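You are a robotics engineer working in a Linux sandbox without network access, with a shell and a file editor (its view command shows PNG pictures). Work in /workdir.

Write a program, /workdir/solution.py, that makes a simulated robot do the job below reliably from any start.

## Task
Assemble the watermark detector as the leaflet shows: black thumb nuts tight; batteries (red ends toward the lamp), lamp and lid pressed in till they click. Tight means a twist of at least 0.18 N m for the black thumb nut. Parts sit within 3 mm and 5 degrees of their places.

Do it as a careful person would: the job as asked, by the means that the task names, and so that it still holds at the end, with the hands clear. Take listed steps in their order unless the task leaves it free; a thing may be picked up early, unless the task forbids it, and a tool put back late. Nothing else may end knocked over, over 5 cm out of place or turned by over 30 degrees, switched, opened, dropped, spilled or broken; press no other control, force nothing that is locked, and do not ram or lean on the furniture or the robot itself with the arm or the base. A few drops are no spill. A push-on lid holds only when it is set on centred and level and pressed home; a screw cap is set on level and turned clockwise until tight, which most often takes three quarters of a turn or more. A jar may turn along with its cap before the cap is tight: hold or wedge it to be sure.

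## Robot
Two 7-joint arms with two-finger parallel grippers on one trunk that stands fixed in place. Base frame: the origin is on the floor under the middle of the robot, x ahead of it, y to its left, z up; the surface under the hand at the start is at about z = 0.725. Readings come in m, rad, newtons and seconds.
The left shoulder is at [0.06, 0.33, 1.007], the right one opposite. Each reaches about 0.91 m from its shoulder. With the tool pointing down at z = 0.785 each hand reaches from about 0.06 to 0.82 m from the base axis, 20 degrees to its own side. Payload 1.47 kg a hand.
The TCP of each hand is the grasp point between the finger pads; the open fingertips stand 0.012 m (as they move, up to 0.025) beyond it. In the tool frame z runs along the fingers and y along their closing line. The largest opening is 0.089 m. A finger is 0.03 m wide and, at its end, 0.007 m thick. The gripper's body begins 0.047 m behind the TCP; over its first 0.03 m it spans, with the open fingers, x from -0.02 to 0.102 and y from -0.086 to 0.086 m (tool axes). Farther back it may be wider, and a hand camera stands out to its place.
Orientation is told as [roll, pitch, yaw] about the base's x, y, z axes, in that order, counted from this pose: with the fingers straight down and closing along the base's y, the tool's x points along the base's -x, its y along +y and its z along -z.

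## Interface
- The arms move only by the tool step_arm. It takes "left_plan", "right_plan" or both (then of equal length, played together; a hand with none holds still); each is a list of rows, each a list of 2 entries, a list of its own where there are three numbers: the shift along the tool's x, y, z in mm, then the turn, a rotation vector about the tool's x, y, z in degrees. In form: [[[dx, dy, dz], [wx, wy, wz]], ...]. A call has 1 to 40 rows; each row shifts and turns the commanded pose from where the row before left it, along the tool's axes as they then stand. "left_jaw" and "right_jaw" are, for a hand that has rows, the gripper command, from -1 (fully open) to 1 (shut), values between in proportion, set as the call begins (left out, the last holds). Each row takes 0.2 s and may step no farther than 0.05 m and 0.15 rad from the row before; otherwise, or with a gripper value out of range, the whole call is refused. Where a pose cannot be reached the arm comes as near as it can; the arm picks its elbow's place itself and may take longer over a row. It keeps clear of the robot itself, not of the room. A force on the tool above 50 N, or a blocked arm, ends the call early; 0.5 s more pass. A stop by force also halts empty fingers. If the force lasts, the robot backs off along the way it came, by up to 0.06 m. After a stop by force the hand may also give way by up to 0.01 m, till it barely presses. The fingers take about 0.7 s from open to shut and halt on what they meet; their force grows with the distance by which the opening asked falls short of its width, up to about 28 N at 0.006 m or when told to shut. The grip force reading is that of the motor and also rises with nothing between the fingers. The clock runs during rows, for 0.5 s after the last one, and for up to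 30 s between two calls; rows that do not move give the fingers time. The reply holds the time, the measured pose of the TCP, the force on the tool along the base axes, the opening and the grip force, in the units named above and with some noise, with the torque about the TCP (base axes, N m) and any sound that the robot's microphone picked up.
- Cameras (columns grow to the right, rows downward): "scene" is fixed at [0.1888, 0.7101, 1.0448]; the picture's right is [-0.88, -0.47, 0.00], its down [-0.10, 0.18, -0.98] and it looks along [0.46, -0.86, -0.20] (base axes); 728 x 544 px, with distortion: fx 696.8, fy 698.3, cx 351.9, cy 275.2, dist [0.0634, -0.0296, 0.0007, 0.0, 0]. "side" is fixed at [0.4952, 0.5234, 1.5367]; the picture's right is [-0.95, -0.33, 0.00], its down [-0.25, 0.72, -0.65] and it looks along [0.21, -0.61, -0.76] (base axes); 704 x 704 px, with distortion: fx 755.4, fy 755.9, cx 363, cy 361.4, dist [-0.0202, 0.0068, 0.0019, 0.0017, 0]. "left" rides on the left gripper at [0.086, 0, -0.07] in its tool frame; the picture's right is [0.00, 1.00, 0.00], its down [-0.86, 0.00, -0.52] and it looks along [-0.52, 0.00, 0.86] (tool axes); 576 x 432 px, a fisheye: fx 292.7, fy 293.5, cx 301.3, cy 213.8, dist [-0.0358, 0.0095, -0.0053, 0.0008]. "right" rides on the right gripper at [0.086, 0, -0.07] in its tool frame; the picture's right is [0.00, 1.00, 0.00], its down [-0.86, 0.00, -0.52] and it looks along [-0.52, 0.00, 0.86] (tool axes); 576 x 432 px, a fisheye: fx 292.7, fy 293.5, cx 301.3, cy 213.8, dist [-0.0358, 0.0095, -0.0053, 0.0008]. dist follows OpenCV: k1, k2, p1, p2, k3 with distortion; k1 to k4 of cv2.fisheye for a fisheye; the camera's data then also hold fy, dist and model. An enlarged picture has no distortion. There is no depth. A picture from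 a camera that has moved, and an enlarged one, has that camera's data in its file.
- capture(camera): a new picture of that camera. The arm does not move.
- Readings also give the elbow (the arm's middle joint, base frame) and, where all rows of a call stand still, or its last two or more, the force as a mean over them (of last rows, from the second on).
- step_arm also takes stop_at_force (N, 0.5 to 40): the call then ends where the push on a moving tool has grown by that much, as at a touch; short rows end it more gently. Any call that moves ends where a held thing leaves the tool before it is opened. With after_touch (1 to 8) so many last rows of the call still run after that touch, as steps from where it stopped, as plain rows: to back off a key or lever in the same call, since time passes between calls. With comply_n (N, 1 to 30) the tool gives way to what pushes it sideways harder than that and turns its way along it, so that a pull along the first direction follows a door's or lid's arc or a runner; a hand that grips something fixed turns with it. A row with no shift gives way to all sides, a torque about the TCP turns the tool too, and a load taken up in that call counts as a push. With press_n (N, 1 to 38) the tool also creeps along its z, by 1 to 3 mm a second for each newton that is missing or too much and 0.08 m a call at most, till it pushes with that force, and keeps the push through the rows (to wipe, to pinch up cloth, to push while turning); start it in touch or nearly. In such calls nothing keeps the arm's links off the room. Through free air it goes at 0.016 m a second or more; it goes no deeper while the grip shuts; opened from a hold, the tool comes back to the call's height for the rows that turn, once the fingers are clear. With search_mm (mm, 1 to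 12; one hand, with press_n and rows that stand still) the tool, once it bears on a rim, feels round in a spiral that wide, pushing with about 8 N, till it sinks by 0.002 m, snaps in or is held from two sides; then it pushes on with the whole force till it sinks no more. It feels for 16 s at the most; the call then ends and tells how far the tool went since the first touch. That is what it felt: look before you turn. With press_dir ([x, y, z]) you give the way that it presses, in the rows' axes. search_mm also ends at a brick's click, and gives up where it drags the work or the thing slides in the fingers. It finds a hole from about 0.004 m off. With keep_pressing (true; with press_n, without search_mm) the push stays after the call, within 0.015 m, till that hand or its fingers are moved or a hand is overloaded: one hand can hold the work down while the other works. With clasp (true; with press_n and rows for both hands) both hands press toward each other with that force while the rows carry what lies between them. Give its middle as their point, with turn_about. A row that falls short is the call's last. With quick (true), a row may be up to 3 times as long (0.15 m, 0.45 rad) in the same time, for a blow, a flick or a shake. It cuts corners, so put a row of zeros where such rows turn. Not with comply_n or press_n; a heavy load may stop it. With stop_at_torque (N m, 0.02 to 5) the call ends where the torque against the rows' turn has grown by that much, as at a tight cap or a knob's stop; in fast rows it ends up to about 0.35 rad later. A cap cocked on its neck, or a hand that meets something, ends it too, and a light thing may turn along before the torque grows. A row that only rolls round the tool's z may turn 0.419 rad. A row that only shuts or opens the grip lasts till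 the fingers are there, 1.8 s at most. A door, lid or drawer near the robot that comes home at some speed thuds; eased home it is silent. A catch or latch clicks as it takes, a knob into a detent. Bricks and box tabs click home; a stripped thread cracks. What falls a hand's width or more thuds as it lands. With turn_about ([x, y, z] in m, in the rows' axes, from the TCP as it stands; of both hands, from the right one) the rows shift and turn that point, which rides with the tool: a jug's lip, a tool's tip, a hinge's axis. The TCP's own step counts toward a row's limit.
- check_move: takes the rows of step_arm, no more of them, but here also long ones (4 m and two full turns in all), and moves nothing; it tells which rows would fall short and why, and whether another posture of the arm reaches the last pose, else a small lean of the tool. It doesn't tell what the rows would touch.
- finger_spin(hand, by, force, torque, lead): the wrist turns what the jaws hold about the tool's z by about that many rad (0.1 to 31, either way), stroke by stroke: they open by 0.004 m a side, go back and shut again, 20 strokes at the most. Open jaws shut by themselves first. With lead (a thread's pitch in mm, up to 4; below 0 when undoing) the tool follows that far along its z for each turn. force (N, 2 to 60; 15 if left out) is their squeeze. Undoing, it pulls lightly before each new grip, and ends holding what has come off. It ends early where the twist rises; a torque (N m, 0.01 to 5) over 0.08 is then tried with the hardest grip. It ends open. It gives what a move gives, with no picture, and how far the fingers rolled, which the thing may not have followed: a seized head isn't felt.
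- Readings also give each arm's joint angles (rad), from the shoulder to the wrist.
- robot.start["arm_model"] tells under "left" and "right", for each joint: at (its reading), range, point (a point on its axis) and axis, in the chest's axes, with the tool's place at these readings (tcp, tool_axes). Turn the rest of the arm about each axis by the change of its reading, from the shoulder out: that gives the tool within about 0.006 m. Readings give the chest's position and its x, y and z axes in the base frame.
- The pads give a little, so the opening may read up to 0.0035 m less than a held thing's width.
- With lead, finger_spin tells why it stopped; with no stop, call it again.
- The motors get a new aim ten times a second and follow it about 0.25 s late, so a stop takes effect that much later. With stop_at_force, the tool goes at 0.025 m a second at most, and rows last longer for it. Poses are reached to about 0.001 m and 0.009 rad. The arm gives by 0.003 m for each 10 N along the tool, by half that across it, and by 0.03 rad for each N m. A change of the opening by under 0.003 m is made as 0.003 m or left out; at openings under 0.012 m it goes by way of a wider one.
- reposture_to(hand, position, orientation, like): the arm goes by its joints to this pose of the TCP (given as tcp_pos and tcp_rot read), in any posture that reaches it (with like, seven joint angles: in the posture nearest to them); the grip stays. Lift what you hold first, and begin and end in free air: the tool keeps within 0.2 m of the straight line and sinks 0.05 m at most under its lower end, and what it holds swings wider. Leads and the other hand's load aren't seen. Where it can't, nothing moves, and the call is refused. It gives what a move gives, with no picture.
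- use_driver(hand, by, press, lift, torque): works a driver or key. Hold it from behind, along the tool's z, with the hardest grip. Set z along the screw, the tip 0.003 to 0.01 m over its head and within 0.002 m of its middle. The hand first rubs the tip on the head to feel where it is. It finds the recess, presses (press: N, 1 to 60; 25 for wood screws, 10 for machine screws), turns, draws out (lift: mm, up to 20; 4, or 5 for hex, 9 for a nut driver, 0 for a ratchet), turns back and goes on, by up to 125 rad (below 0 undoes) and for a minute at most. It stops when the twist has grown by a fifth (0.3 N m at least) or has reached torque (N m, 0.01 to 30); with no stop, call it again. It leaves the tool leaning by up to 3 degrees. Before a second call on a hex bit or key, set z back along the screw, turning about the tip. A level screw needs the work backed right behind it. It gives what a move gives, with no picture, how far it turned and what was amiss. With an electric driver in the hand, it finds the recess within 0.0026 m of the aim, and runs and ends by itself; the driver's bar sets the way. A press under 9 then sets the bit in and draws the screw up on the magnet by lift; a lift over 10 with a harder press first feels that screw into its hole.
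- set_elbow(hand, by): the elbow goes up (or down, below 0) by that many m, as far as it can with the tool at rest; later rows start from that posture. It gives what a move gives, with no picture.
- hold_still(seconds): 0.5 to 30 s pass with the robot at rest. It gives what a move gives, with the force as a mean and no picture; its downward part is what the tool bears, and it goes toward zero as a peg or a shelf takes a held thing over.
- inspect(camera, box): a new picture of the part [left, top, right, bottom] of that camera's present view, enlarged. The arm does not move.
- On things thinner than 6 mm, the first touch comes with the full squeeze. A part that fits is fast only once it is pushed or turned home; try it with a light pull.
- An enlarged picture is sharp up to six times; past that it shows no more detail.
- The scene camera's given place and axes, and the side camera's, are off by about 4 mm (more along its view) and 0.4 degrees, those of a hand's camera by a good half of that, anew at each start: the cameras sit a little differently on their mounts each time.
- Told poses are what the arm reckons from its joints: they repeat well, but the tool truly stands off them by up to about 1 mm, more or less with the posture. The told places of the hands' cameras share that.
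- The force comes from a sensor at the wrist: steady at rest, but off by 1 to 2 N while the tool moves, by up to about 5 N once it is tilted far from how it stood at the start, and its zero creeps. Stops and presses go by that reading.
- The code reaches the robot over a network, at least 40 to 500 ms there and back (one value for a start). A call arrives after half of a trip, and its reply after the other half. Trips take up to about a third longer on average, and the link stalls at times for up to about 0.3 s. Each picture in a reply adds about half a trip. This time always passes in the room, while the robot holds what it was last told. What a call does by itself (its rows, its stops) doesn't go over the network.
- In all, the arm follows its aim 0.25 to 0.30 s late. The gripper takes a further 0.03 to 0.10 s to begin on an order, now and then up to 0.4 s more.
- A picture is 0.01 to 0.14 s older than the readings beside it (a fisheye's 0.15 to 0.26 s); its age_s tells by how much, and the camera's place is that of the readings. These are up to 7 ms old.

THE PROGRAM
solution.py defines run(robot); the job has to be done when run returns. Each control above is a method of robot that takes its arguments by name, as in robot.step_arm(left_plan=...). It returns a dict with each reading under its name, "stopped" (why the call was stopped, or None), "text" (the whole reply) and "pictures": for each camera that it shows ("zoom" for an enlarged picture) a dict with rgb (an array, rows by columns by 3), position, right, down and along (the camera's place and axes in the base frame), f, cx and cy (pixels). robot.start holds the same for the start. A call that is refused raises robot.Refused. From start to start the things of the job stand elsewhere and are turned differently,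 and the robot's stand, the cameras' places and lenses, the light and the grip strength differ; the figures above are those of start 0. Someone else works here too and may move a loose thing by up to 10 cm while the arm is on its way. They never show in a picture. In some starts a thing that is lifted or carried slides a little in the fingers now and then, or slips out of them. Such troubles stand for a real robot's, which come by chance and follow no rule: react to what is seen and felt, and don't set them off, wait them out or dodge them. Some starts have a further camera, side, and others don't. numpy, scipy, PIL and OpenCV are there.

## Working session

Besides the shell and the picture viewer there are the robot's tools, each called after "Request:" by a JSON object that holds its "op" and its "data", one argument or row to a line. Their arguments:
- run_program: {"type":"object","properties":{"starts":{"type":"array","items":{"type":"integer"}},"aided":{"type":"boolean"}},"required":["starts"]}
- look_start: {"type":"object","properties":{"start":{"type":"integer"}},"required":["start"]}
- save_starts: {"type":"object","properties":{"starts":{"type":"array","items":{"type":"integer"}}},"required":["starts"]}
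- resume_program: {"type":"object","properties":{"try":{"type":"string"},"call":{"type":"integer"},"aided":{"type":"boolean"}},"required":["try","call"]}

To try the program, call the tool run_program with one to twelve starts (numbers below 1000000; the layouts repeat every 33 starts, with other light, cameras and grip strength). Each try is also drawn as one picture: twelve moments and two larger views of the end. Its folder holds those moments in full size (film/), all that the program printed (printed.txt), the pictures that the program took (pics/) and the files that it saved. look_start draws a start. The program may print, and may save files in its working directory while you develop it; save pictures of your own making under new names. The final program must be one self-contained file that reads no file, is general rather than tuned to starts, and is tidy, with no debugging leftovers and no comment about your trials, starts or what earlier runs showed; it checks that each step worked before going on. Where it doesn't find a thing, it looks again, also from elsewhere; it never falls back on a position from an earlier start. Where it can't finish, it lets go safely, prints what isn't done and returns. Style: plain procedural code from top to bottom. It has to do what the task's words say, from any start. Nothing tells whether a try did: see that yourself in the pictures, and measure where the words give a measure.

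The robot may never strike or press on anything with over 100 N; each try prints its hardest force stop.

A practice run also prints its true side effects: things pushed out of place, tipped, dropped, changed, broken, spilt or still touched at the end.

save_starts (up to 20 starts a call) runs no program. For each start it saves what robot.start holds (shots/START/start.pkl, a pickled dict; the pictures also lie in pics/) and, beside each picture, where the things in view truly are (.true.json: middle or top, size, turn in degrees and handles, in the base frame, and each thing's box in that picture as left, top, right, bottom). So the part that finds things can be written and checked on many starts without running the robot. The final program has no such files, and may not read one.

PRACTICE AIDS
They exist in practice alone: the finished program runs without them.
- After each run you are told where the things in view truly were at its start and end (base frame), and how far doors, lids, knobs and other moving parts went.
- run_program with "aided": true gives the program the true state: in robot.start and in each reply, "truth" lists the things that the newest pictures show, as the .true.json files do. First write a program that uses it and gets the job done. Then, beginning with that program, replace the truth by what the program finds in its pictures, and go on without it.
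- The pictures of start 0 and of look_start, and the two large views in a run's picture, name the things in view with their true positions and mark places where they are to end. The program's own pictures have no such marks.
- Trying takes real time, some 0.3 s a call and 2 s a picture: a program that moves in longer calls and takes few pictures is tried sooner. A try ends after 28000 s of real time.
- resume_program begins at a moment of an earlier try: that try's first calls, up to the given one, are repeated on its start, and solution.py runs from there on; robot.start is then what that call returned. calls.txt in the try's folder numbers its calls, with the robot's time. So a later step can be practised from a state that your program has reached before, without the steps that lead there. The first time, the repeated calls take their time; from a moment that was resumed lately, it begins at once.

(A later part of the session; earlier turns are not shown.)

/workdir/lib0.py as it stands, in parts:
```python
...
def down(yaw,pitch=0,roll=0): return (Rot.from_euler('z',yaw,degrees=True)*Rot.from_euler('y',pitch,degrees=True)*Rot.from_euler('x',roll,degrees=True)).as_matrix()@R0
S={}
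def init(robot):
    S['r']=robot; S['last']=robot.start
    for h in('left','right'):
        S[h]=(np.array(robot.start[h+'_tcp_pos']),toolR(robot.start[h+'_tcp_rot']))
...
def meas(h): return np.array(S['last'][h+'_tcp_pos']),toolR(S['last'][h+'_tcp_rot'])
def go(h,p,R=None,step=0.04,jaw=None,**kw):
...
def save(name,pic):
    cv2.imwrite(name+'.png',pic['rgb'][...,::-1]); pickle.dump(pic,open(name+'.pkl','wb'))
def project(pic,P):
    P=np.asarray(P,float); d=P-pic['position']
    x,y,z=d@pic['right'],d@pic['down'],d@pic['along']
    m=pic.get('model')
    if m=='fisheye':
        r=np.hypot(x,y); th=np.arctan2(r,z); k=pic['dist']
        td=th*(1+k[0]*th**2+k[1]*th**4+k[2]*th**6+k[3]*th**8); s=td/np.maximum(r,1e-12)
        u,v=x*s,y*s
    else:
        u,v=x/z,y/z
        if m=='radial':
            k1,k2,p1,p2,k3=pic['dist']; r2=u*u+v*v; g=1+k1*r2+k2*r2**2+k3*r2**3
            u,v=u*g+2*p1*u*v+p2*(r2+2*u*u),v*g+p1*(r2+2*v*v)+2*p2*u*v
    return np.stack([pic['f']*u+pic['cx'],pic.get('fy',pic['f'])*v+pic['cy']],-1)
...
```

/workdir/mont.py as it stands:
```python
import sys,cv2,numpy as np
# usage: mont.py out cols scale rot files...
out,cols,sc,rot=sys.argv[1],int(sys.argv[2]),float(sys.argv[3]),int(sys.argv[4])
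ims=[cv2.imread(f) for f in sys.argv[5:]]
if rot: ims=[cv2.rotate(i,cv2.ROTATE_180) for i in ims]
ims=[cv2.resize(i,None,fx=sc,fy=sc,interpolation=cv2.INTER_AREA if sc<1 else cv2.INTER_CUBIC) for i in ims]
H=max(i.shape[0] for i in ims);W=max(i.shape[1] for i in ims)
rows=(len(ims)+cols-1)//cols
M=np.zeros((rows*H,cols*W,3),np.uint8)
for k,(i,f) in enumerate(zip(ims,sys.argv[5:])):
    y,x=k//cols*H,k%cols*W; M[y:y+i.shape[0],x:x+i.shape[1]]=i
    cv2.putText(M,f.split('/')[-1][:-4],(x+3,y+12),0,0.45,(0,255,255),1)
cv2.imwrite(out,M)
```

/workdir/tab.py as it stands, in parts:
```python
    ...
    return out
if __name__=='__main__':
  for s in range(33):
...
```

Request:
{"op": "run_program", "data": {
  "starts": [16]
}}

```text
start 16: the program ran to its end; ended at 53 s after 32 calls; force stops 0; side effects: none; picture: runs/008_start16/film.png
truly, at the start (base frame, m): detector base middle [0.458, 0.016, 0.758], turned -77.0 degrees; stamp plate middle [0.516, -0.155, 0.729], turned -83.0 degrees; clear acrylic block middle [0.504, -0.3, 0.735], turned -103.0 degrees; blue clamp frame middle [0.67, -0.182, 0.74], turned -105.0 degrees; green filter slide middle [0.657, 0.23, 0.756], turned -99.0 degrees; black thumb nut middle [0.574, -0.312, 0.731], turned 7.0 degrees; black thumb nut middle [0.697, -0.315, 0.731], turned -42.0 degrees; orange lamp plug middle [0.589, 0.217, 0.741], turned -33.0 degrees; battery middle [0.61, 0.316, 0.736], turned -101.0 degrees; battery middle [0.661, 0.306, 0.736], turned -101.0 degrees; grey battery lid middle [0.643, 0.036, 0.734], turned 67.0 degrees; orange index tab middle [0.47, -0.405, 0.738], turned -99.0 degrees; frame rest middle [0.67, -0.182, 0.731], turned -105.0 degrees; purple index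 tab middle [0.545, -0.405, 0.738], turned -81.0 degrees; blue index tab middle [0.62, -0.405, 0.738], turned -98.0 degrees; green index tab middle [0.47, -0.47, 0.738], turned -88.0 degrees
truly, at the end (base frame, m): detector base middle [0.451, 0.012, 0.758], turned -77.0 degrees; stamp plate middle [0.516, -0.155, 0.729], turned -83.0 degrees; clear acrylic block middle [0.442, -0.285, 0.735], turned -102.0 degrees; blue clamp frame middle [0.67, -0.182, 0.74], turned -105.0 degrees; green filter slide middle [0.657, 0.23, 0.756], turned -99.0 degrees; black thumb nut middle [0.574, -0.312, 0.731], turned 7.0 degrees; black thumb nut middle [0.697, -0.315, 0.731], turned -42.0 degrees; orange lamp plug middle [0.589, 0.217, 0.741], turned -33.0 degrees; battery middle [0.61, 0.316, 0.736], turned -101.0 degrees; battery middle [0.661, 0.306, 0.736], turned -101.0 degrees; grey battery lid middle [0.643, 0.036, 0.734], turned 67.0 degrees; filter holder middle [0.657, 0.23, 0.735], turned -9.0 degrees; frame rest middle [0.67, -0.182, 0.731], turned -105.0 degrees; battery rest middle [0.634, 0.311, 0.729], turned -101.0 degrees
 0.01] 0.0 22.9
go right [ 0.4724 -0.0464  0.765 ] -> [0.4724, -0.0464, 0.7715] [-0.007, 0.0, -1.349] [0.2, -0.3, -0.1] stopped in row 11 (right hand): the force on the tool changed by as much as was asked; the commanded pose now lies on the row's line, as far along as the tool got []
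still [0.4725, -0.0464, 0.7715] [-0.007, 0.0, -1.349] [0.19, -0.12, 0.19] [0.02, 0.04, 0.01] 0.0 22.9
go right [ 0.4724 -0.0464  0.85  ] -> [0.4722, -0.0472, 0.8493] [-0.003, 0.0, -1.349] [0.2, -0.2, 0.0] None []
go right [0.4432 0.0803 0.85  ] -> [0.4427, 0.0806, 0.8503] [-0.005, 0.0, -1.344] [-0.1, -0.2, -0.3] None []
still [0.4424, 0.0804, 0.8506] [-0.005, 0.0, -1.344] [0.01, -0.06, -0.12] [0.0, 0.03, 0.0] 0.0499 0.0
go right [0.4432 0.0803 0.774 ] -> [0.4425, 0.081, 0.7744] [-0.005, 0.0, -1.344] [0.3, -0.1, 0.0] None []
still [0.4423, 0.0809, 0.7744] [-0.005, 0.0, -1.344] [0.01, -0.11, 0.1] [0.0, 0.0, 0.01] 0.0499 0.0
still [0.4428, 0.0811, 0.7744] [-0.002, 0.002, -1.344] [0.07, -0.53, 1.29] [-0.2, 0.02, -0.07] 0.04 27.1
still [0.4428, 0.0811, 0.7744] [-0.002, 0.002, -1.344] [-0.02, -0.77, 2.53] [-0.18, 0.06, -0.07] 0.04 28.2
go right [0.4432 0.0803 0.777 ] -> [0.4431, 0.0799, 0.7747] [-0.002, 0.002, -1.346] [0.0, 0.3, -3.8] None []
still [0.4434, 0.0799, 0.775] [-0.002, 0.004, -1.346] [-0.41, -0.32, -3.8] [0.06, 0.04, -0.1] 0.04 28.3
go right [0.4432 0.0803 0.785 ] -> [0.4431, 0.0804, 0.7864] [-0.004, 0.002, -1.344] [0.2, -0.4, -5.0] None []
still [0.443, 0.0805, 0.7876] [-0.005, -0.009, -1.344] [-0.03, -0.25, -4.3] [-0.04, 0.09, -0.02] 0.04 27.8
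go right [0.4432 0.0803 0.774 ] -> [0.4433, 0.0814, 0.7755] [-0.009, -0.016, -1.344] [0.6, 1.7, 0.9] None []
still [0.4432, 0.0814, 0.7755] [-0.009, -0.016, -1.344] [0.89, 2.14, 1.38] [-0.31, 0.15, -0.01] 0.04 28.4
go right [0.3732 0.0403 0.774 ] -> [0.4226, 0.0728, 0.7783] [0.0, 0.004, -1.338] [0.0, 0.1, 2.3] stopped in row 5 (right hand): the held thing left the tool; the commanded pose is now the measured one []
still [0.4226, 0.0728, 0.7783] [0.0, 0.004, -1.338] [0.2, -0.07, 1.81] [-0.01, 0.0, 0.01] 0.0 22.7
go right [0.3732 0.0403 0.774 ] -> [0.3734, 0.04, 0.7736] [0.003, 0.002, -0.644] [0.2, -0.1, -0.2] None []
still [0.3737, 0.0401, 0.7736] [0.004, 0.002, -0.646] [0.2, -0.01, -0.17] [-0.04, 0.04, 0.01] 0.0 22.5
still [0.3737, 0.0402, 0.7736] [0.004, 0.002, -0.646] [0.07, -0.16, 0.29] [0.01, 0.03, 0.01] 0.0499 0.2
go right [0.3732 0.0403 0.925 ] -> [0.3726, 0.0413, 0.9241] [0.002, 0.002, -0.647] [-0.4, -0.2, -0.1] None []
```

```bash
cd /workdir; head -12 runs/008_start16/printed.txt | cut -c1-220
```

```text
go left [0.35 0.55 1.05] -> [0.3503, 0.5493, 1.0511] [0.002, 0.0, 0.0] [0.2, 0.1, 0.0] None []
go right [ 0.45 -0.25  0.8 ] -> [0.4498, -0.2497, 0.8] [0.002, 0.003, 0.003] [0.3, 0.0, -0.2] None []
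still [0.4501, -0.2498, 0.8001] [0.002, 0.0, 0.002] [0.0, -0.11, 0.02] [0.03, 0.0, 0.01] 0.0 22.9
go right [ 0.45  -0.25   0.757] -> [0.4501, -0.2503, 0.7573] [0.004, 0.0, 0.002] [0.3, 0.0, 0.4] None []
still [0.4496, -0.2506, 0.757] [0.002, 0.0, 0.002] [0.12, -0.29, -0.02] [0.03, 0.03, 0.0] 0.0 22.8
go right [ 0.45  -0.25   0.745] -> [0.4499, -0.25, 0.7498] [0.002, 0.0, 0.002] [0.1, -0.2, -0.3] stopped in row 11 (right hand): the force on the tool changed by as much as was asked; the commanded pose now lies on the r
still [0.4499, -0.2501, 0.7498] [0.002, 0.0, 0.002] [0.14, -0.07, 0.15] [0.03, 0.05, 0.01] 0.0 22.5
go right [ 0.45 -0.25  0.85] -> [0.4504, -0.25, 0.8493] [0.002, -0.003, 0.002] [0.1, -0.2, 0.1] None []
go right [ 0.4724 -0.0464  0.85  ] -> [0.4727, -0.0461, 0.8502] [-0.007, -0.001, -1.349] [0.4, 0.1, -0.2] None []
go right [ 0.4724 -0.0464  0.78  ] -> [0.4724, -0.0465, 0.7796] [-0.007, 0.0, -1.349] [0.3, 0.0, 0.2] None []
still [0.4724, -0.0467, 0.7799] [-0.007, 0.0, -1.349] [0.2, 0.02, 0.12] [-0.02, 0.0, 0.01] 0.0 22.9
go right [ 0.4724 -0.0464  0.765 ] -> [0.4724, -0.0464, 0.7715] [-0.007, 0.0, -1.349] [0.2, -0.3, -0.1] stopped in row 11 (right hand): the force on the tool changed by as much as was asked; the commanded pose now lies o
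```

```bash
cd /workdir
cat > body.py <<'E'
def run(robot):
    init(robot)
    Z=[[0,0,0],[0,0,0]]
    c=np.array([0.458,0.016,0.725]); a=np.radians(-77); u=np.array([np.cos(a),np.sin(a),0]); up=np.array([0,0,1.])
    go('left',[0.35,0.55,1.05])
    h='right'
    def still(n=3,**kw):
        r=robot.step_arm(right_plan=[Z]*n,**kw); S['last']=r
        print('still',r['right_tcp_pos'],r['right_tcp_rot'],r.get('right_mean force'),r['right_torque'],r['right_finger_gap'],r['right_gripper_force'])
    p=c-u*0.064
    go(h,p+up*0.125,down(-77),jaw=1-0.050/0.0445); still()
    go(h,p+up*0.047,step=0.01,stop_at_force=5); still()
    still(1,right_jaw=1); still()
    pic=robot.capture(camera=h)['pictures'][h]; save('f0',pic)
    r=robot.inspect(camera=h,box=[200,220,400,420]); save('z0',r['pictures']['zoom'])
    d=np.array([-0.07,-0.05,0])
    go(h,p+up*0.047+d/2,step=0.005); still()
    go(h,p+up*0.047+d,step=0.005); still()
    go(h,p+up*0.047+d,down(-77+20),step=0.005); still()
    go(h,p+up*0.047+d,down(-77+40),step=0.005); still()
    still(1,right_jaw=1-0.050/0.0445)
    go(h,p+up*0.2+d)
E
cat lib0.py body.py > solution.py
```

```text
(no output)
```

Request:
{"op": "run_program", "data": {
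  "starts": [16]
}}

```text
start 16: the program ran to its end; ended at 29 s after 19 calls; force stops 0; side effects: none; picture: runs/009_start16/film.png
truly, at the start (base frame, m): detector base middle [0.458, 0.016, 0.758], turned -77.0 degrees; stamp plate middle [0.516, -0.155, 0.729], turned -83.0 degrees; clear acrylic block middle [0.504, -0.3, 0.735], turned -103.0 degrees; blue clamp frame middle [0.67, -0.182, 0.74], turned -105.0 degrees; green filter slide middle [0.657, 0.23, 0.756], turned -99.0 degrees; black thumb nut middle [0.574, -0.312, 0.731], turned 7.0 degrees; black thumb nut middle [0.697, -0.315, 0.731], turned -42.0 degrees; orange lamp plug middle [0.589, 0.217, 0.741], turned -33.0 degrees; battery middle [0.61, 0.316, 0.736], turned -101.0 degrees; battery middle [0.661, 0.306, 0.736], turned -101.0 degrees; grey battery lid middle [0.643, 0.036, 0.734], turned 67.0 degrees; orange index tab middle [0.47, -0.405, 0.738], turned -99.0 degrees; frame rest middle [0.67, -0.182, 0.731], turned -105.0 degrees; purple index tab middle [0.545, -0.405, 0.738], turned -81.0 degrees; blue index tab middle [0.62, -0.405, 0.738], turned -98.0 degrees; green index tab middle [0.47, -0.47, 0.738], turned -88.0 degrees
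truly, at the end (base frame, m): detector base middle [0.424, -0.011, 0.758], turned -37.0 degrees; stamp plate middle [0.516, -0.155, 0.729], turned -83.0 degrees; clear acrylic block middle [0.504, -0.3, 0.735], turned -103.0 degrees; blue clamp frame middle [0.67, -0.182, 0.74], turned -105.0 degrees; green filter slide middle [0.657, 0.23, 0.756], turned -99.0 degrees; black thumb nut middle [0.574, -0.312, 0.731], turned 7.0 degrees; black thumb nut middle [0.697, -0.315, 0.731], turned -42.0 degrees; orange lamp plug middle [0.589, 0.217, 0.741], turned -33.0 degrees; battery middle [0.61, 0.316, 0.736], turned -101.0 degrees; battery middle [0.661, 0.306, 0.736], turned -101.0 degrees; grey battery lid middle [0.643, 0.036, 0.734], turned 67.0 degrees; filter holder middle [0.657, 0.23, 0.735], turned -9.0 degrees; frame rest middle [0.67, -0.182, 0.731], turned -105.0 degrees; battery rest middle [0.634, 0.311, 0.729], turned -101.0 degrees
go left [0.35 0.55 1.05] -> [0.3508, 0.5494, 1.0511] [0.002, 0.0, 0.0] [0.2, 0.0, -0.1] None []
go right [0.4436 0.0784 0.85  ] -> [0.4433, 0.0778, 0.8491] [-0.007, 0.0, -1.347] [0.1, 0.1, 0.1] None []
still [0.4435, 0.0777, 0.849] [-0.005, 0.0, -1.346] [0.02, -0.14, -0.01] [0.05, 0.01, 0.01] 0.0499 0.0
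go right [0.4436 0.0784 0.772 ] -> [0.4439, 0.0786, 0.7719] [-0.007, 0.0, -1.346] [-0.2, -0.4, 0.0] None []
still [0.444, 0.0787, 0.7723] [-0.007, 0.0, -1.346] [-0.08, -0.23, -0.08] [0.04, -0.02, 0.0] 0.0499 0.1
still [0.4437, 0.0787, 0.7723] [-0.006, 0.0, -1.345] [-0.18, -0.21, 0.22] [0.17, 0.17, 0.07] 0.04 27.5
still [0.4438, 0.0787, 0.7723] [-0.007, 0.0, -1.347] [-0.8, 0.01, 0.44] [-0.15, 0.05, -0.26] 0.04 28.2
go right [0.4086 0.0534 0.772 ] -> [0.4098, 0.0532, 0.7723] [-0.002, 0.004, -1.342] [0.9, 0.2, 1.8] None []
still [0.409, 0.0534, 0.772] [-0.003, 0.0, -1.342] [-0.09, -0.25, 2.8] [-0.06, -0.18, 0.2] 0.04 28.0
go right [0.3736 0.0284 0.772 ] -> [0.3737, 0.0279, 0.7723] [-0.003, 0.002, -1.342] [1.3, 1.7, -0.2] None []
still [0.3732, 0.0279, 0.7723] [-0.005, 0.0, -1.344] [0.03, -0.31, 1.11] [0.03, 0.13, 0.04] 0.04 28.0
go right [0.3736 0.0284 0.772 ] -> [0.3744, 0.0291, 0.7722] [0.005, -0.003, -1.002] [-2.9, -2.3, 4.4] None []
still [0.3744, 0.0291, 0.7722] [0.003, -0.002, -1.0] [-1.0, -0.73, 2.91] [0.32, 0.16, -0.06] 0.04 28.1
go right [0.3736 0.0284 0.772 ] -> [0.3732, 0.028, 0.7721] [0.002, 0.0, -0.653] [-2.3, -1.3, 3.9] None []
still [0.3732, 0.028, 0.772] [0.0, 0.002, -0.646] [-0.54, -0.89, 2.87] [0.1, -0.03, -0.12] 0.04 27.8
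still [0.3729, 0.028, 0.7709] [0.0, 0.002, -0.637] [-0.09, -0.25, 0.71] [0.0, -0.04, 0.01] 0.0497 0.0
go right [0.3736 0.0284 0.925 ] -> [0.3728, 0.029, 0.925] [0.001, 0.0, -0.637] [0.0, 0.3, 0.1] None []
```

```bash
cd /workdir
cat > vis.py <<'E'
import numpy as np, cv2
from collections import namedtuple
from scipy.spatial.transform import Rotation
from scipy.ndimage import gaussian_filter1d
MM=1e-3
Solid = namedtuple("Solid", "centre half colour bevel axis")

def box(u, v, w, colour, bevel=0.5):
    span = np.array([sorted(u), sorted(v), sorted(w)], float) * MM
    return Solid(span.mean(1), (span[:, 1] - span[:, 0]) / 2, colour, bevel * MM, None)

def rod(centre, axis, radius, length, colour, bevel=0.5):
    half = np.full(3, radius * MM)
    half[axis] = length * MM / 2
    return Solid(np.array(centre, float) * MM, half, colour, bevel * MM, axis)

def unit(v):
    return v / np.maximum(np.linalg.norm(v, axis=-1, keepdims=True), 1e-12)

def pose(position=(0, 0, 0), yaw=0.0, pitch=0.0, roll=0.0):
    T = np.eye(4)
    T[:3, :3] = Rotation.from_euler("xyz", [roll, pitch, yaw]).as_matrix()
    T[:3, 3] = position
    return T

def twist(x):
    T = np.eye(4)
    T[:3, :3] = Rotation.from_rotvec(x[3:]).as_matrix()
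    T[:3, 3] = x[:3]
    return T

def untwist(T):
    return np.r_[T[:3, 3], Rotation.from_matrix(T[:3, :3]).as_rotvec()]

def apply(T, P):
    return np.asarray(P) @ T[:3, :3].T + T[:3, 3]

inv = np.linalg.inv

def cam_pose(pic):
    T = np.eye(4)
    T[:3, :3] = Rotation.from_matrix(np.stack([pic["right"], pic["down"], pic["along"]], 1)).as_matrix()
    T[:3, 3] = pic["position"]
    return T

def to_pixels(pic, P):
    x, y, z = P[..., 0], P[..., 1], P[..., 2]
    if pic.get("model") == "fisheye":
        r = np.maximum(np.hypot(x, y), 1e-9)
        t = np.arctan2(r, z)
        k = pic["dist"]
        scale = t * (1 + k[0] * t**2 + k[1] * t**4 + k[2] * t**6 + k[3] * t**8) / r
    else:
        scale = 1 / np.maximum(z, 1e-3)
    return np.stack([pic["f"] * x * scale + pic["cx"], pic.get("fy", pic["f"]) * y * scale + pic["cy"]], -1)

def skeleton(solids, counts=None, spacing=2.5*MM):
    rows = []; E = np.eye(3); used=[]
    def count(length):
        n = max(1, int(length / spacing)) if counts is None else counts[len(used)]
        used.append(n); return n
    for i, s in enumerate(solids):
        inner = s.half - s.bevel
        for a in range(3):
            b, c = (a + 1) % 3, (a + 2) % 3
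            if s.axis is None:
                n=count(2*inner[a]); along = ((np.arange(n) + 0.5) / n * 2 - 1) * inner[a]
                if inner[a]<0.8*MM: continue
                for sb in (-1, 1):
                    for sc in (-1, 1):
                        for t in along:
                            rows.append(np.r_[s.centre + E[a] * t + E[b] * sb * inner[b] + E[c] * sc * inner[c], E[a], E[b] * sb, E[c] * sc, s.bevel, 0, i])
            elif s.axis == a:
                n=count(2*inner[a]); along = ((np.arange(n) + 0.5) / n * 2 - 1) * inner[a]
                for side in (-1, 1):
                    for t in along:
                        rows.append(np.r_[s.centre + E[a] * t, E[a], E[b], E[c], s.half[b], side, i])
                    for t in np.linspace(0, 2 * np.pi, max(12,count(2*np.pi*inner[b])), endpoint=False):
                        out = E[b] * np.cos(t) + E[c] * np.sin(t)
                        rows.append(np.r_[s.centre + E[a] * side * inner[a] + out * inner[b], np.cross(E[a], out), out, E[a] * side, s.bevel, 0, i])
    return np.array(rows), used

def cast(solids, eye, rays):
    depth = np.full(len(rays), np.inf); owner = np.full(len(rays), -1)
    d = np.where(np.abs(rays) < 1e-9, 1e-9, rays)
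    for i, s in enumerate(solids):
        o = eye - s.centre
        t1, t2 = (-s.half - o) / d, (s.half - o) / d
        near, far = np.minimum(t1, t2).max(1), np.maximum(t1, t2).min(1)
        if s.axis is not None:
            k = [(s.axis + 1) % 3, (s.axis + 2) % 3]
            a, b = (d[:, k] ** 2).sum(1), d[:, k] @ o[k]
            disc = b * b - a * (o[k] @ o[k] - s.half[k[0]] ** 2)
            root = np.sqrt(np.maximum(disc, 0))
            near = np.maximum(near, (-b - root) / a)
            far = np.where(disc > 0, np.minimum(far, (-b + root) / a), -1)
        hit = (near < far) & (near > 0) & (near < depth)
        depth[hit], owner[hit] = near[hit], i
    return depth, owner

def edge_points(K, eye):
    P, T, A, B, r, side = K[:, :3], K[:, 3:6], K[:, 6:9], K[:, 9:12], K[:, 12:13], K[:, 13]
    V = unit(eye - P)
    a, b = (A * V).sum(1), (B * V).sum(1)
    N = unit(np.cross(T, V))
    N *= np.where(side != 0, side, np.sign((N * (A + B)).sum(1)))[:, None]
    rim = (a * b < 0) | (side != 0)
    crease = (a > 0.2) & (b > 0.2) & ~rim
    Q = P + r * np.where(rim[:, None], N, (A + B) / np.sqrt(2))
    return Q, N, rim & (np.abs((T*V).sum(1))<0.95), crease

def features(rgb):
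    x = np.log(rgb.astype(np.float32) + 20)
    return np.stack([x.mean(-1), 1.5*(x[..., 0] - x[..., 1]), 1.5*(x[..., 2] - x[..., 1])], -1)

def sample(image, uv):
    uv = uv.astype(np.float32)
    flat=uv.reshape(len(uv),-1,2)
    return cv2.remap(image, flat[..., 0], flat[..., 1], cv2.INTER_LINEAR, borderMode=cv2.BORDER_REPLICATE).reshape(uv.shape[:-1]+image.shape[2:])
E
cat > fitbase.py <<'E'
from vis import *
import pickle,sys
from scipy.optimize import least_squares
COL={'table':(85,115,98),'white':(175,172,160),'black':(45,45,48),'red':(150,50,50),'steel':(130,130,130),'gold':(200,170,60)}
par=dict(pr=1.5,H=22,tc=-63,tl=28.6,tw=20,te=3,ts=2.6,td=1.7,the=10,ths=7,thd=7,sc=-1.5,sl=14.5,sw=18.3,st=3,sh=5,fc=24,fl=5.3,ft=2.8,fo=27.3,fi=24.5,fe=20.5,fh=14,
 bc=64,bl=23.6,bt=3,bo=27.5,bi=24.5,be=18.5,bh=16,pc=64,pv=37,prad=3,ph=66,wc=-41,wl=8,wv=-40,ww=5,wh=3,br=0.5)
def base(p):
    H=p['H'];S=[box((-102.5,102.5),(-52,52),(0,H),'white',p['pr'])]; r=p['br']
    for s in(-1,1):
        S+=[box((p['tc']+s*p['tl'],p['tc']+s*(p['tl']-p['te'])),(-p['tw'],p['tw']),(H,H+p['the']),'black',r),
            box((p['tc']-p['tl']+p['te'],p['tc']+p['tl']-p['te']),(s*p['tw'],s*(p['tw']-p['ts'])),(H,H+p['ths']),'black',r),
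            box((p['sc']+s*p['sl'],p['sc']+s*(p['sl']-p['st'])),(-p['sw'],p['sw']),(H,H+p['sh']),'black',r),
            box((p['sc']-p['sl']+p['st'],p['sc']+p['sl']-p['st']),(s*p['sw'],s*(p['sw']-p['st'])),(H,H+p['sh']),'black',r),
            box((p['fc']-p['fl'],p['fc']+p['fl']),(s*p['fo'],s*p['fi']),(H,H+p['fh']),'black',r),
            box((p['bc']-p['bl'],p['bc']+p['bl']),(s*p['bo'],s*p['bi']),(H,H+p['bh']),'black',r),
            rod((p['pc'],s*p['pv'],(H+p['ph']-1)/2),2,p['prad'],p['ph']-1-H,'steel',0.5)]
        for t in(-1,1):
            S+=[box((p['fc']+t*p['fl'],p['fc']+t*(p['fl']-p['ft'])),(s*p['fi'],s*p['fe']),(H,H+p['fh']),'black',r),
                box((p['bc']+t*p['bl'],p['bc']+t*(p['bl']-p['bt'])),(s*p['bi'],s*p['be']),(H,H+p['bh']),'black',r)]
    S+=[box((p['tc']-p['tl']+p['te'],p['tc']+p['tl']-p['te']),(-p['td'],p['td']),(H,H+p['thd']),'black',r),
        box((p['wc']-p['wl'],p['wc']+p['wl']),(p['wv']-p['ww'],p['wv']+p['ww']),(H,H+p['wh']),'red',0.7)]
    return S
def measure(S,K,pic,C,L,COL=COL,creases=False):
    # C: camera pose in part frame
    eye=C[:3,3]; Q,N,rim,crease=edge_points(K,eye); own=K[:,14].astype(int)
    off=(0.4*MM+0.42*np.where(K[:,13]!=0,0,K[:,12]))[:,None]
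    d=np.linalg.norm(Q-eye,axis=1)
    di,oi=cast(S,eye,unit(Q-0.4*MM*N-eye)); do,oo=cast(S,eye,unit(Q+off*N-eye))
    col=np.array([s.colour for s in S]+['table'])
    ok=(oi==own)&(do>d-3*MM)&((rim&(col[oo]!=col[own]))|(crease&creases&(oo==own)))
    Ci=inv(C); uv=to_pixels(pic,apply(Ci,Q)); tn=to_pixels(pic,apply(Ci,Q+K[:,3:6]*MM))-uv; nn=to_pixels(pic,apply(Ci,Q+N*MM))-uv
    t=unit(tn); n=np.stack([-t[:,1],t[:,0]],1); sc=(n*nn).sum(1); n*=np.sign(sc)[:,None]; sc=np.abs(sc)
    ok&=(uv.min(1)>12)&(uv.max(1)<563)
    idx=np.where(ok)[0]
    s=np.arange(-L-0.5,L+0.501,0.1)
    g=uv[idx,None,None]+(n*sc[:,None])[idx,None,None]*s[None,:,None,None]+tn[idx,None,None]*np.linspace(-0.8,0.8,5)[None,None,:,None]
    pr=sample(pic['F'],g).mean(2); dv=gaussian_filter1d(pr,2,axis=1,order=1)*10
    cf={k:features(np.array(v)) for k,v in COL.items()}
    ex=np.array([cf[col[o]]-cf[col[w]] for o,w in zip(oo[idx],own[idx])])
    pol=(np.linalg.norm(ex,axis=1)>0.45)&(col[own[idx]]!='steel')
    resp=np.where(pol[:,None],(dv*unit(ex)[:,None]).sum(2),np.linalg.norm(dv,axis=2))
    w=resp*np.exp(-0.5*(s/L)**2); w[:,:5]=w[:,-5:]=-9; k=w.argmax(1); I=np.arange(len(k))
    a,b,c=resp[I,k-1],resp[I,k],resp[I,k+1]; sub=np.clip(0.5*(a-c)/np.minimum(a-2*b+c,-1e-6),-1,1)
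    e=s[k]+sub*0.1; good=(b>0.12)&(np.abs(e)<L-0.1)
    idx=idx[good]
    return idx,uv[idx]+n[idx]*(sc[idx]*e[good])[:,None],n[idx]/sc[idx,None]
def solve(model,par,free,groups,T0,Ls,COL=COL,creases=False,prior=None):
    X=np.zeros((len(groups),6)); par=dict(par)
    for L,fr in Ls:
        S=model(par); K,cnt=skeleton(S); M=[]
        for gi,g in enumerate(groups):
            for pic in g:
                C=inv(T0@twist(X[gi]))@cam_pose(pic); M.append((gi,pic)+measure(S,K,pic,C,L,COL,creases))
        names=free if fr else []
        def res(K,X):
            out=[]
            for gi,pic,idx,uv,n in M:
                C=inv(T0@twist(X[gi]))@cam_pose(pic); Q=edge_points(K[idx],C[:3,3])[0]
                out.append(((to_pixels(pic,apply(inv(C),Q))-uv)*n).sum(1))
            return np.concatenate(out)
        r0=res(K,X); J=[]
        for i in range(X.size):
            Y=X.copy(); Y.flat[i]+=1e-4; J.append((res(K,Y)-r0)/1e-4)
        for nme in names:
            q=dict(par); q[nme]+=0.02; J.append((res(skeleton(model(q),cnt)[0],X)-r0)/0.02)
        J=np.array(J).T; dx=np.zeros(J.shape[1]); pw=np.r_[np.tile(prior if prior is not None else [100,100,100,30,30,30],len(X)),np.full(len(names),0.3)]
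        for it in range(8):
            r=r0+J@dx; w=1/(1+(r/(0.15*L))**2)
            dx=np.linalg.solve(J.T@(J*w[:,None])+np.diag(pw**2),-J.T@(w*r0)-pw**2*np.r_[X.ravel(),np.zeros(len(names))])
        X+=dx[:X.size].reshape(X.shape)
        for nme,v in zip(names,dx[X.size:]): par[nme]+=v
        print('L',L,'n',len(r),'median abs',np.round(np.median(np.abs(r)),3))
    return par,X,M,K
def load(f):
    p=pickle.load(open(f+'.pkl','rb')); p['F']=features(p['rgb']); return p
def draw(M,K,T0,X,sel,out,cols=3):
    ims=[]
    for i in sel:
        gi,pic,idx,uv,n=M[i]; C=inv(T0@twist(X[gi]))@cam_pose(pic); q=to_pixels(pic,apply(inv(C),edge_points(K[idx],C[:3,3])[0]))
        im=(255*(pic['rgb'][...,::-1]/255)**0.7).astype(np.uint8).copy()
        e=np.abs(((q-uv)*n).sum(1))
        for a,b in zip(q,e): cv2.circle(im,(int(a[0]*16),int(a[1]*16)),18,(0,255,0) if b<0.2 else (0,0,255),-1,cv2.LINE_AA,4)
        ims.append(im)
    while len(ims)%cols: ims.append(ims[0]*0)
    cv2.imwrite(out,np.vstack([np.hstack(ims[i:i+cols]) for i in range(0,len(ims),cols)]))
if __name__=='__main__':
    groups=[[load(f'runs/007_start16/b{n}{k}') for k in range(3)] for n in range(6)]
    T0=pose((0.458,0.016,0.725),np.radians(-77.3))
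    free=[k for k in par if k not in('H','br')]
    p,X,M,K=solve(base,par,free,groups,T0,[(3,0),(2.5,0),(2,0),(2,1),(2,1),(1.5,1),(1.5,1),(1,1),(0.7,1),(0.7,1)])
    print({k:round(float(v),2) for k,v in p.items()}); print(np.round(X*1000,1))
    draw(M,K,T0,X,[0,1,2,12,13,14],'/tmp/m.png')
E
time python3 fitbase.py
```

```text
L 3 n 6653 median abs 0.184
L 2.5 n 6713 median abs 0.178
L 2 n 6706 median abs 0.173
L 2 n 6706 median abs 0.059
L 2 n 6740 median abs 0.051
L 1.5 n 6687 median abs 0.043
L 1.5 n 6684 median abs 0.043
L 1 n 6675 median abs 0.037
L 0.7 n 6377 median abs 0.031
L 0.7 n 6376 median abs 0.031
{'pr': 2.27, 'H': 22.0, 'tc': -61.57, 'tl': 28.59, 'tw': 19.98, 'te': 2.97, 'ts': 2.84, 'td': 1.88, 'the': 9.14, 'ths': 7.14, 'thd': 7.15, 'sc': -1.52, 'sl': 14.37, 'sw': 18.32, 'st': 2.91, 'sh': 6.06, 'fc': 23.5, 'fl': 5.26, 'ft': 2.75, 'fo': 27.35, 'fi': 24.44, 'fe': 20.18, 'fh': 16.22, 'bc': 62.48, 'bl': 23.22, 'bt': 2.73, 'bo': 27.39, 'bi': 24.44, 'be': 18.18, 'bh': 16.17, 'pc': 62.47, 'pv': 37.05, 'prad': 2.92, 'ph': 66.88, 'wc': -39.52, 'wl': 7.88, 'wv': -40.07, 'ww': 4.85, 'wh': 3.22, 'br': 0.5}
[[-2.3 -2.   4.8 -1.4 -0.2 -0.2]
 [-1.5  0.1  5.4 -3.1 -0.5 -0.9]
 [-2.8  0.2  4.9 -1.5 -0.2 -0.8]
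 [-0.5  1.3  5.5 -1.2 -1.2 -0.4]
 [-0.8  2.3  5.   0.4 -2.4 -0.4]
 [ 1.2  1.5  4.9 -0.8 -2.6 -1.3]]
real	0m29.329s
user	0m27.104s
sys	0m0.437s
```

View /tmp/m.png

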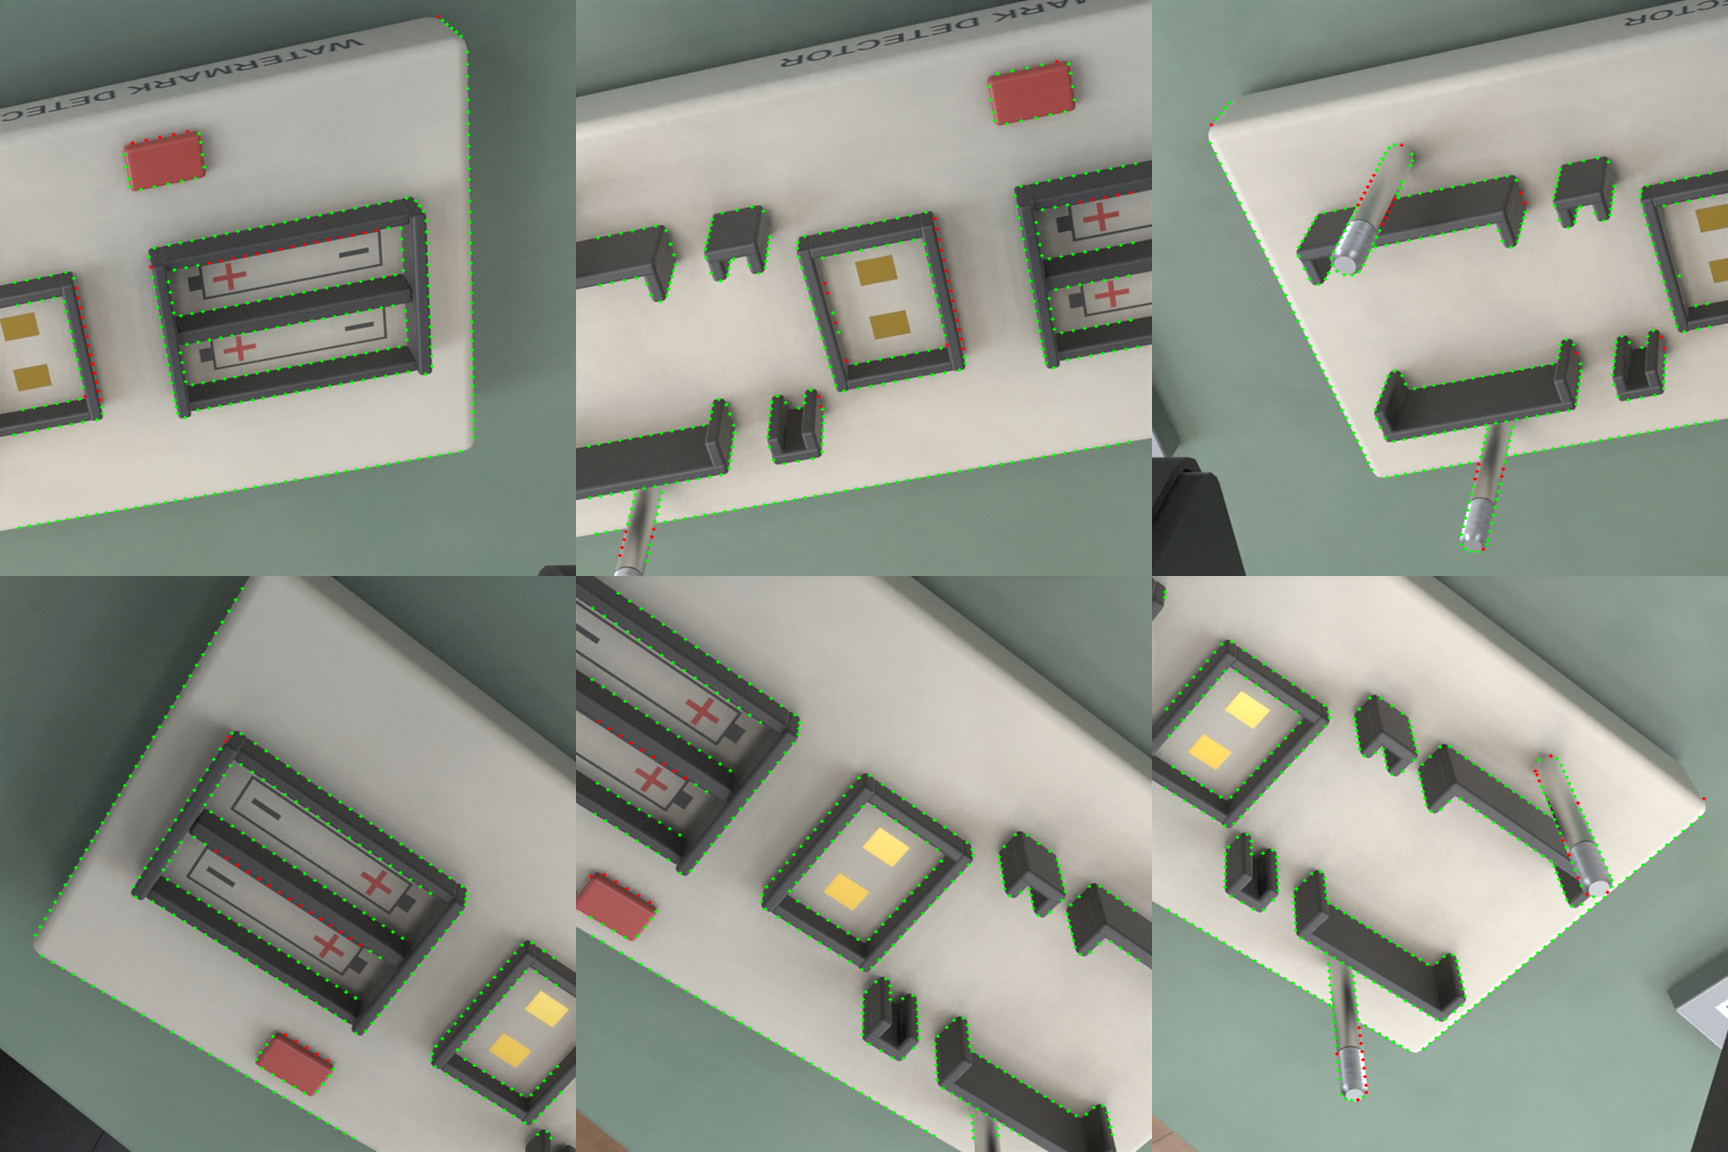

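```bash
cd /workdir
cd runs/009_start16; python3 ../../mont.py /tmp/m.png 2 1.2 0 f0.png z0.png
```

```text
(no output)
```

View /tmp/m.png

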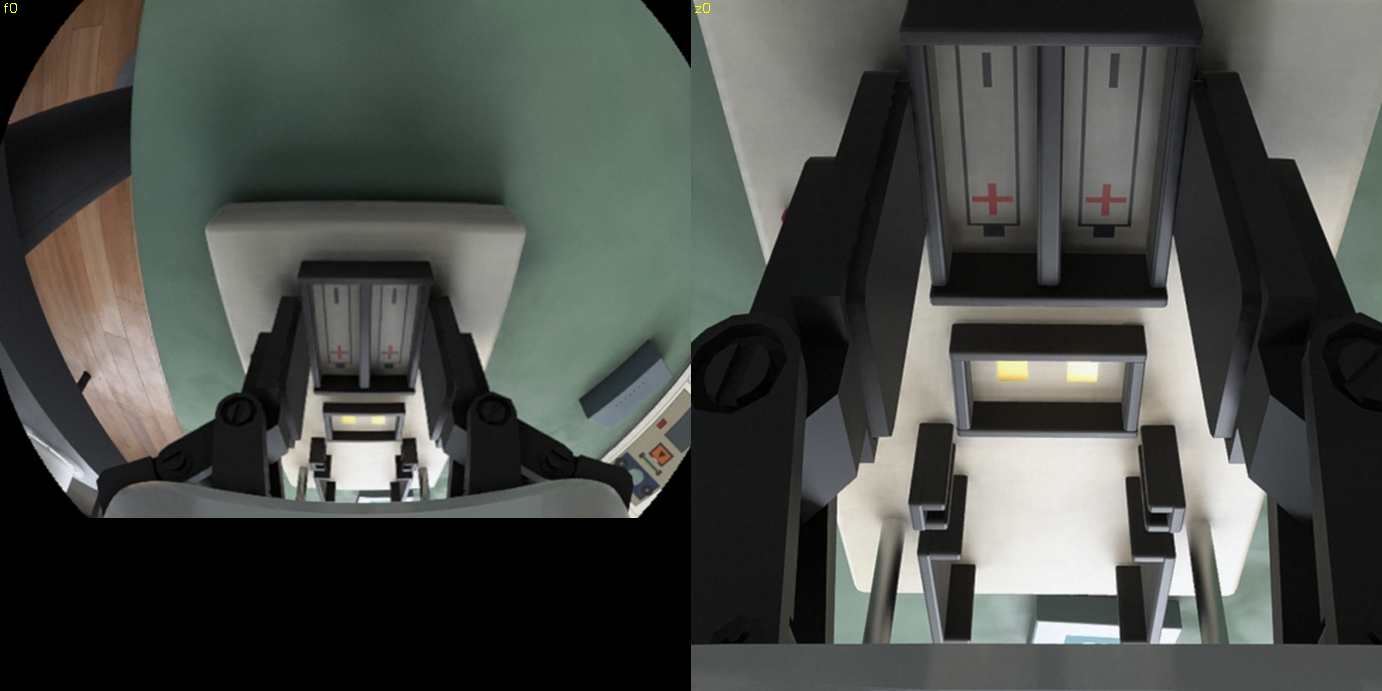

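```bash
cd /workdir; cat > body.py <<'E'
def run(robot):
    init(robot)
    Z=[[0,0,0],[0,0,0]]
    sc=robot.start['pictures']['scene']
    P=np.array([0.47,0.19,0.985])
    def still(h,n=3,**kw):
        S['last']=robot.step_arm(**{h+'_plan':[Z]*n},**kw)
    def keep(name,r,h):
        pic=r['pictures']['zoom']; pic['tcp']=meas(h); pic['gap']=S['last'][h+'_finger_gap']; save(name,pic)
    go('right',[0.35,-0.45,1.05])
    for n,(yaw,gap) in enumerate(((28,0.04),(118,0.04),(118,0.014),(118,0.089))):
        go('left',P,down(yaw)); still('left',1,left_jaw=max(-1,1-gap/0.0445)); still('left')
        u,v=project(sc,P+[0,0,0.05]); keep(f'g{n}',robot.inspect(camera='scene',box=[int(u-130),max(0,int(v-130)),int(u+130),int(v+130)]),'left')
    T={t['name']:t for t in robot.start['truth']}
    for h,names,yaws in(('left',['grey battery lid','orange lamp plug','green filter slide','battery rest'],(20,100,170)),('right',['stamp plate','clear acrylic block','blue clamp frame','black thumb nut'],(-20,-100,-170))):
        for nm in names:
            c=np.array(T[nm]['centre'])
            for k,yaw in enumerate(yaws):
                R=down(yaw); cam=c-R@np.array([-0.517,0,0.856])*(0.19+0.03*k); p=cam-R@np.array([0.086,0,-0.07])
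                go(h,p,R); still(h)
                w=int(293*(max(T[nm]['size'])*0.7+0.015)/(0.19+0.03*k))
                keep(nm.split()[-1]+str(k),robot.inspect(camera=h,box=[301-w,214-w,301+w,214+w]),h)
            go(h,p+[0,0,0.03],down(yaws[1]))
        go(h,[0.35,0.55 if h=='left' else -0.45,1.05])
    c=np.array(T['detector base']['centre'])-[0,0,0.01]; h='right'
    for k,(yaw,d) in enumerate(((-100,0.17),(-100,0.25),(-100,0.40),(-10,0.18),(-190,0.18),(-260,0.25))):
        R=down(yaw); cam=c-R@np.array([-0.517,0,0.856])*(d+0.02); p=cam-R@np.array([0.086,0,-0.07])
        go(h,p,R); still(h); w=int(293*0.11/(d+0.05))
        keep(f'base{k}',robot.inspect(camera=h,box=[301-w,214-w,301+w,214+w]),h)
    pickle.dump(T,open('T.pkl','wb'))
E
cat lib0.py body.py > solution.py
```

```text
(no output)
```

Request:
{"op": "run_program", "data": {
  "starts": [24],
  "aided": true
}}

```text
start 24: the program ran to its end; ended at 195 s after 117 calls; force stops 0; side effects: none; picture: runs/010_start24/film.png
truly, at the start (base frame, m): detector base middle [0.459, 0.079, 0.758], turned 20.0 degrees; stamp plate middle [0.46, -0.136, 0.729], turned -55.0 degrees; clear acrylic block middle [0.357, -0.169, 0.735], turned -96.0 degrees; blue clamp frame middle [0.599, -0.07, 0.74], turned -63.0 degrees; green filter slide middle [0.614, 0.291, 0.756], turned -115.0 degrees; black thumb nut middle [0.576, -0.146, 0.731], turned 3.0 degrees; black thumb nut middle [0.463, -0.038, 0.731], turned 83.0 degrees; orange lamp plug middle [0.628, 0.127, 0.741], turned -95.0 degrees; battery middle [0.446, 0.324, 0.736], turned -79.0 degrees; battery middle [0.497, 0.334, 0.736], turned -79.0 degrees; grey battery lid middle [0.366, 0.239, 0.734], turned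 11.0 degrees; filter holder middle [0.614, 0.291, 0.735], turned -25.0 degrees; battery rest middle [0.47, 0.329, 0.729], turned -79.0 degrees; frame rest middle [0.599, -0.07, 0.731], turned -63.0 degrees; purple index tab middle [0.495, -0.355, 0.738], turned -81.0 degrees; orange index tab middle [0.42, -0.355, 0.738], turned -99.0 degrees
truly, at the end (base frame, m): detector base middle [0.459, 0.079, 0.758], turned 20.0 degrees; stamp plate middle [0.46, -0.136, 0.729], turned -55.0 degrees; clear acrylic block middle [0.357, -0.169, 0.735], turned -96.0 degrees; blue clamp frame middle [0.599, -0.07, 0.74], turned -63.0 degrees; green filter slide middle [0.614, 0.291, 0.756], turned -115.0 degrees; black thumb nut middle [0.576, -0.146, 0.731], turned 3.0 degrees; black thumb nut middle [0.463, -0.038, 0.731], turned 83.0 degrees; orange lamp plug middle [0.628, 0.127, 0.741], turned -95.0 degrees; battery middle [0.446, 0.324, 0.736], turned -79.0 degrees; battery middle [0.497, 0.334, 0.736], turned -79.0 degrees; grey battery lid middle [0.366, 0.239, 0.734], turned 11.0 degrees; frame rest middle [0.599, -0.07, 0.731], turned -63.0 degrees; filter holder middle [0.614, 0.291, 0.735], turned -25.0 degrees; battery rest middle [0.47, 0.329, 0.729], turned -79.0 degrees; leaflet middle [0.831, 0.036, 0.858], turned -91.0 degrees; purple index tab middle [0.495, -0.355, 0.738], turned -81.0 degrees
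8216] -> [0.4476, -0.1317, 0.8216] [-0.004, 0.002, -0.346] [-0.2, 0.0, -0.1] None []
go right [ 0.4648 -0.1087  0.8473] -> [0.4654, -0.1081, 0.8474] [0.002, 0.0, -1.749] [0.0, -0.1, -0.1] None []
go right [ 0.5026 -0.1285  0.873 ] -> [0.503, -0.1285, 0.8732] [0.0, 0.0, -2.974] [0.2, -0.1, 0.0] None []
go right [ 0.5026 -0.1285  0.903 ] -> [0.5032, -0.1285, 0.9038] [0.002, -0.002, -1.74] [0.2, -0.1, 0.0] None []
go right [ 0.3455 -0.1648  0.8276] -> [0.3444, -0.1641, 0.8279] [0.004, 0.005, -0.354] [0.0, 0.3, 0.3] None []
go right [ 0.3618 -0.1417  0.8533] -> [0.3611, -0.1412, 0.8534] [0.002, 0.0, -1.745] [-0.1, 0.2, 0.0] None []
go right [ 0.3996 -0.1615  0.879 ] -> [0.4006, -0.1617, 0.8787] [0.001, -0.005, -2.966] [0.0, -0.3, -0.3] None []
go right [ 0.3996 -0.1615  0.909 ] -> [0.3988, -0.1616, 0.9099] [0.002, 0.003, -1.745] [-0.2, 0.3, 0.1] None []
go right [ 0.5875 -0.0658  0.8326] -> [0.5888, -0.067, 0.8318] [-0.004, 0.0, -0.352] [0.0, -0.2, 0.1] None []
go right [ 0.6038 -0.0427  0.8583] -> [0.6035, -0.042, 0.8586] [0.0, 0.0, -1.745] [0.1, -0.1, 0.0] None []
go right [ 0.6416 -0.0625  0.884 ] -> [0.6418, -0.0619, 0.8843] [0.004, 0.005, -2.965] [0.4, 0.0, 0.2] None []
go right [ 0.6416 -0.0625  0.914 ] -> [0.6413, -0.063, 0.9133] [-0.002, 0.002, -1.747] [0.0, -0.3, -0.2] None []
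go right [ 0.4515 -0.0338  0.8236] -> [0.4515, -0.0333, 0.8238] [0.0, 0.0, -0.352] [0.0, 0.0, 0.0] None []
go right [ 0.4678 -0.0107  0.8493] -> [0.4689, -0.0112, 0.8488] [0.002, 0.002, -1.747] [-0.2, 0.0, 0.2] None []
go right [ 0.5056 -0.0305  0.875 ] -> [0.5048, -0.0304, 0.8753] [-0.003, -0.004, -2.964] [0.1, 0.0, -0.1] None []
go right [ 0.5056 -0.0305  0.905 ] -> [0.5058, -0.0301, 0.9057] [0.0, -0.003, -1.743] [-0.1, -0.1, 0.1] None []
go right [ 0.35 -0.45  1.05] -> [0.3478, -0.4479, 1.05] [-0.002, -0.005, -1.749] [0.1, -0.1, 0.0] None []
go right [0.4611 0.091  0.8406] -> [0.4626, 0.0908, 0.841] [0.004, -0.005, -1.749] [-0.2, -0.1, -0.1] None []
go right [0.4683 0.1318 0.9091] -> [0.4689, 0.1307, 0.9095] [0.0, 0.005, -1.747] [-0.2, 0.2, 0.1] None []
go right [0.4818 0.2081 1.0375] -> [0.4783, 0.1959, 1.0153] [0.002, -0.002, -1.737] [0.0, 0.0, -0.1] None []
go right [0.4419 0.082  0.8492] -> [0.4415, 0.0819, 0.8489] [-0.004, 0.0, -0.178] [-0.2, -0.1, 0.2] None []
go right [0.4761 0.076  0.8492] -> [0.4764, 0.0753, 0.849] [-0.005, 0.002, 2.969] [-0.1, 0.2, 0.1] None []
go right [0.4683 0.0262 0.9091] -> [0.4679, 0.0263, 0.9081] [0.0, -0.004, 1.735] [0.0, -0.2, 0.1] None []
```

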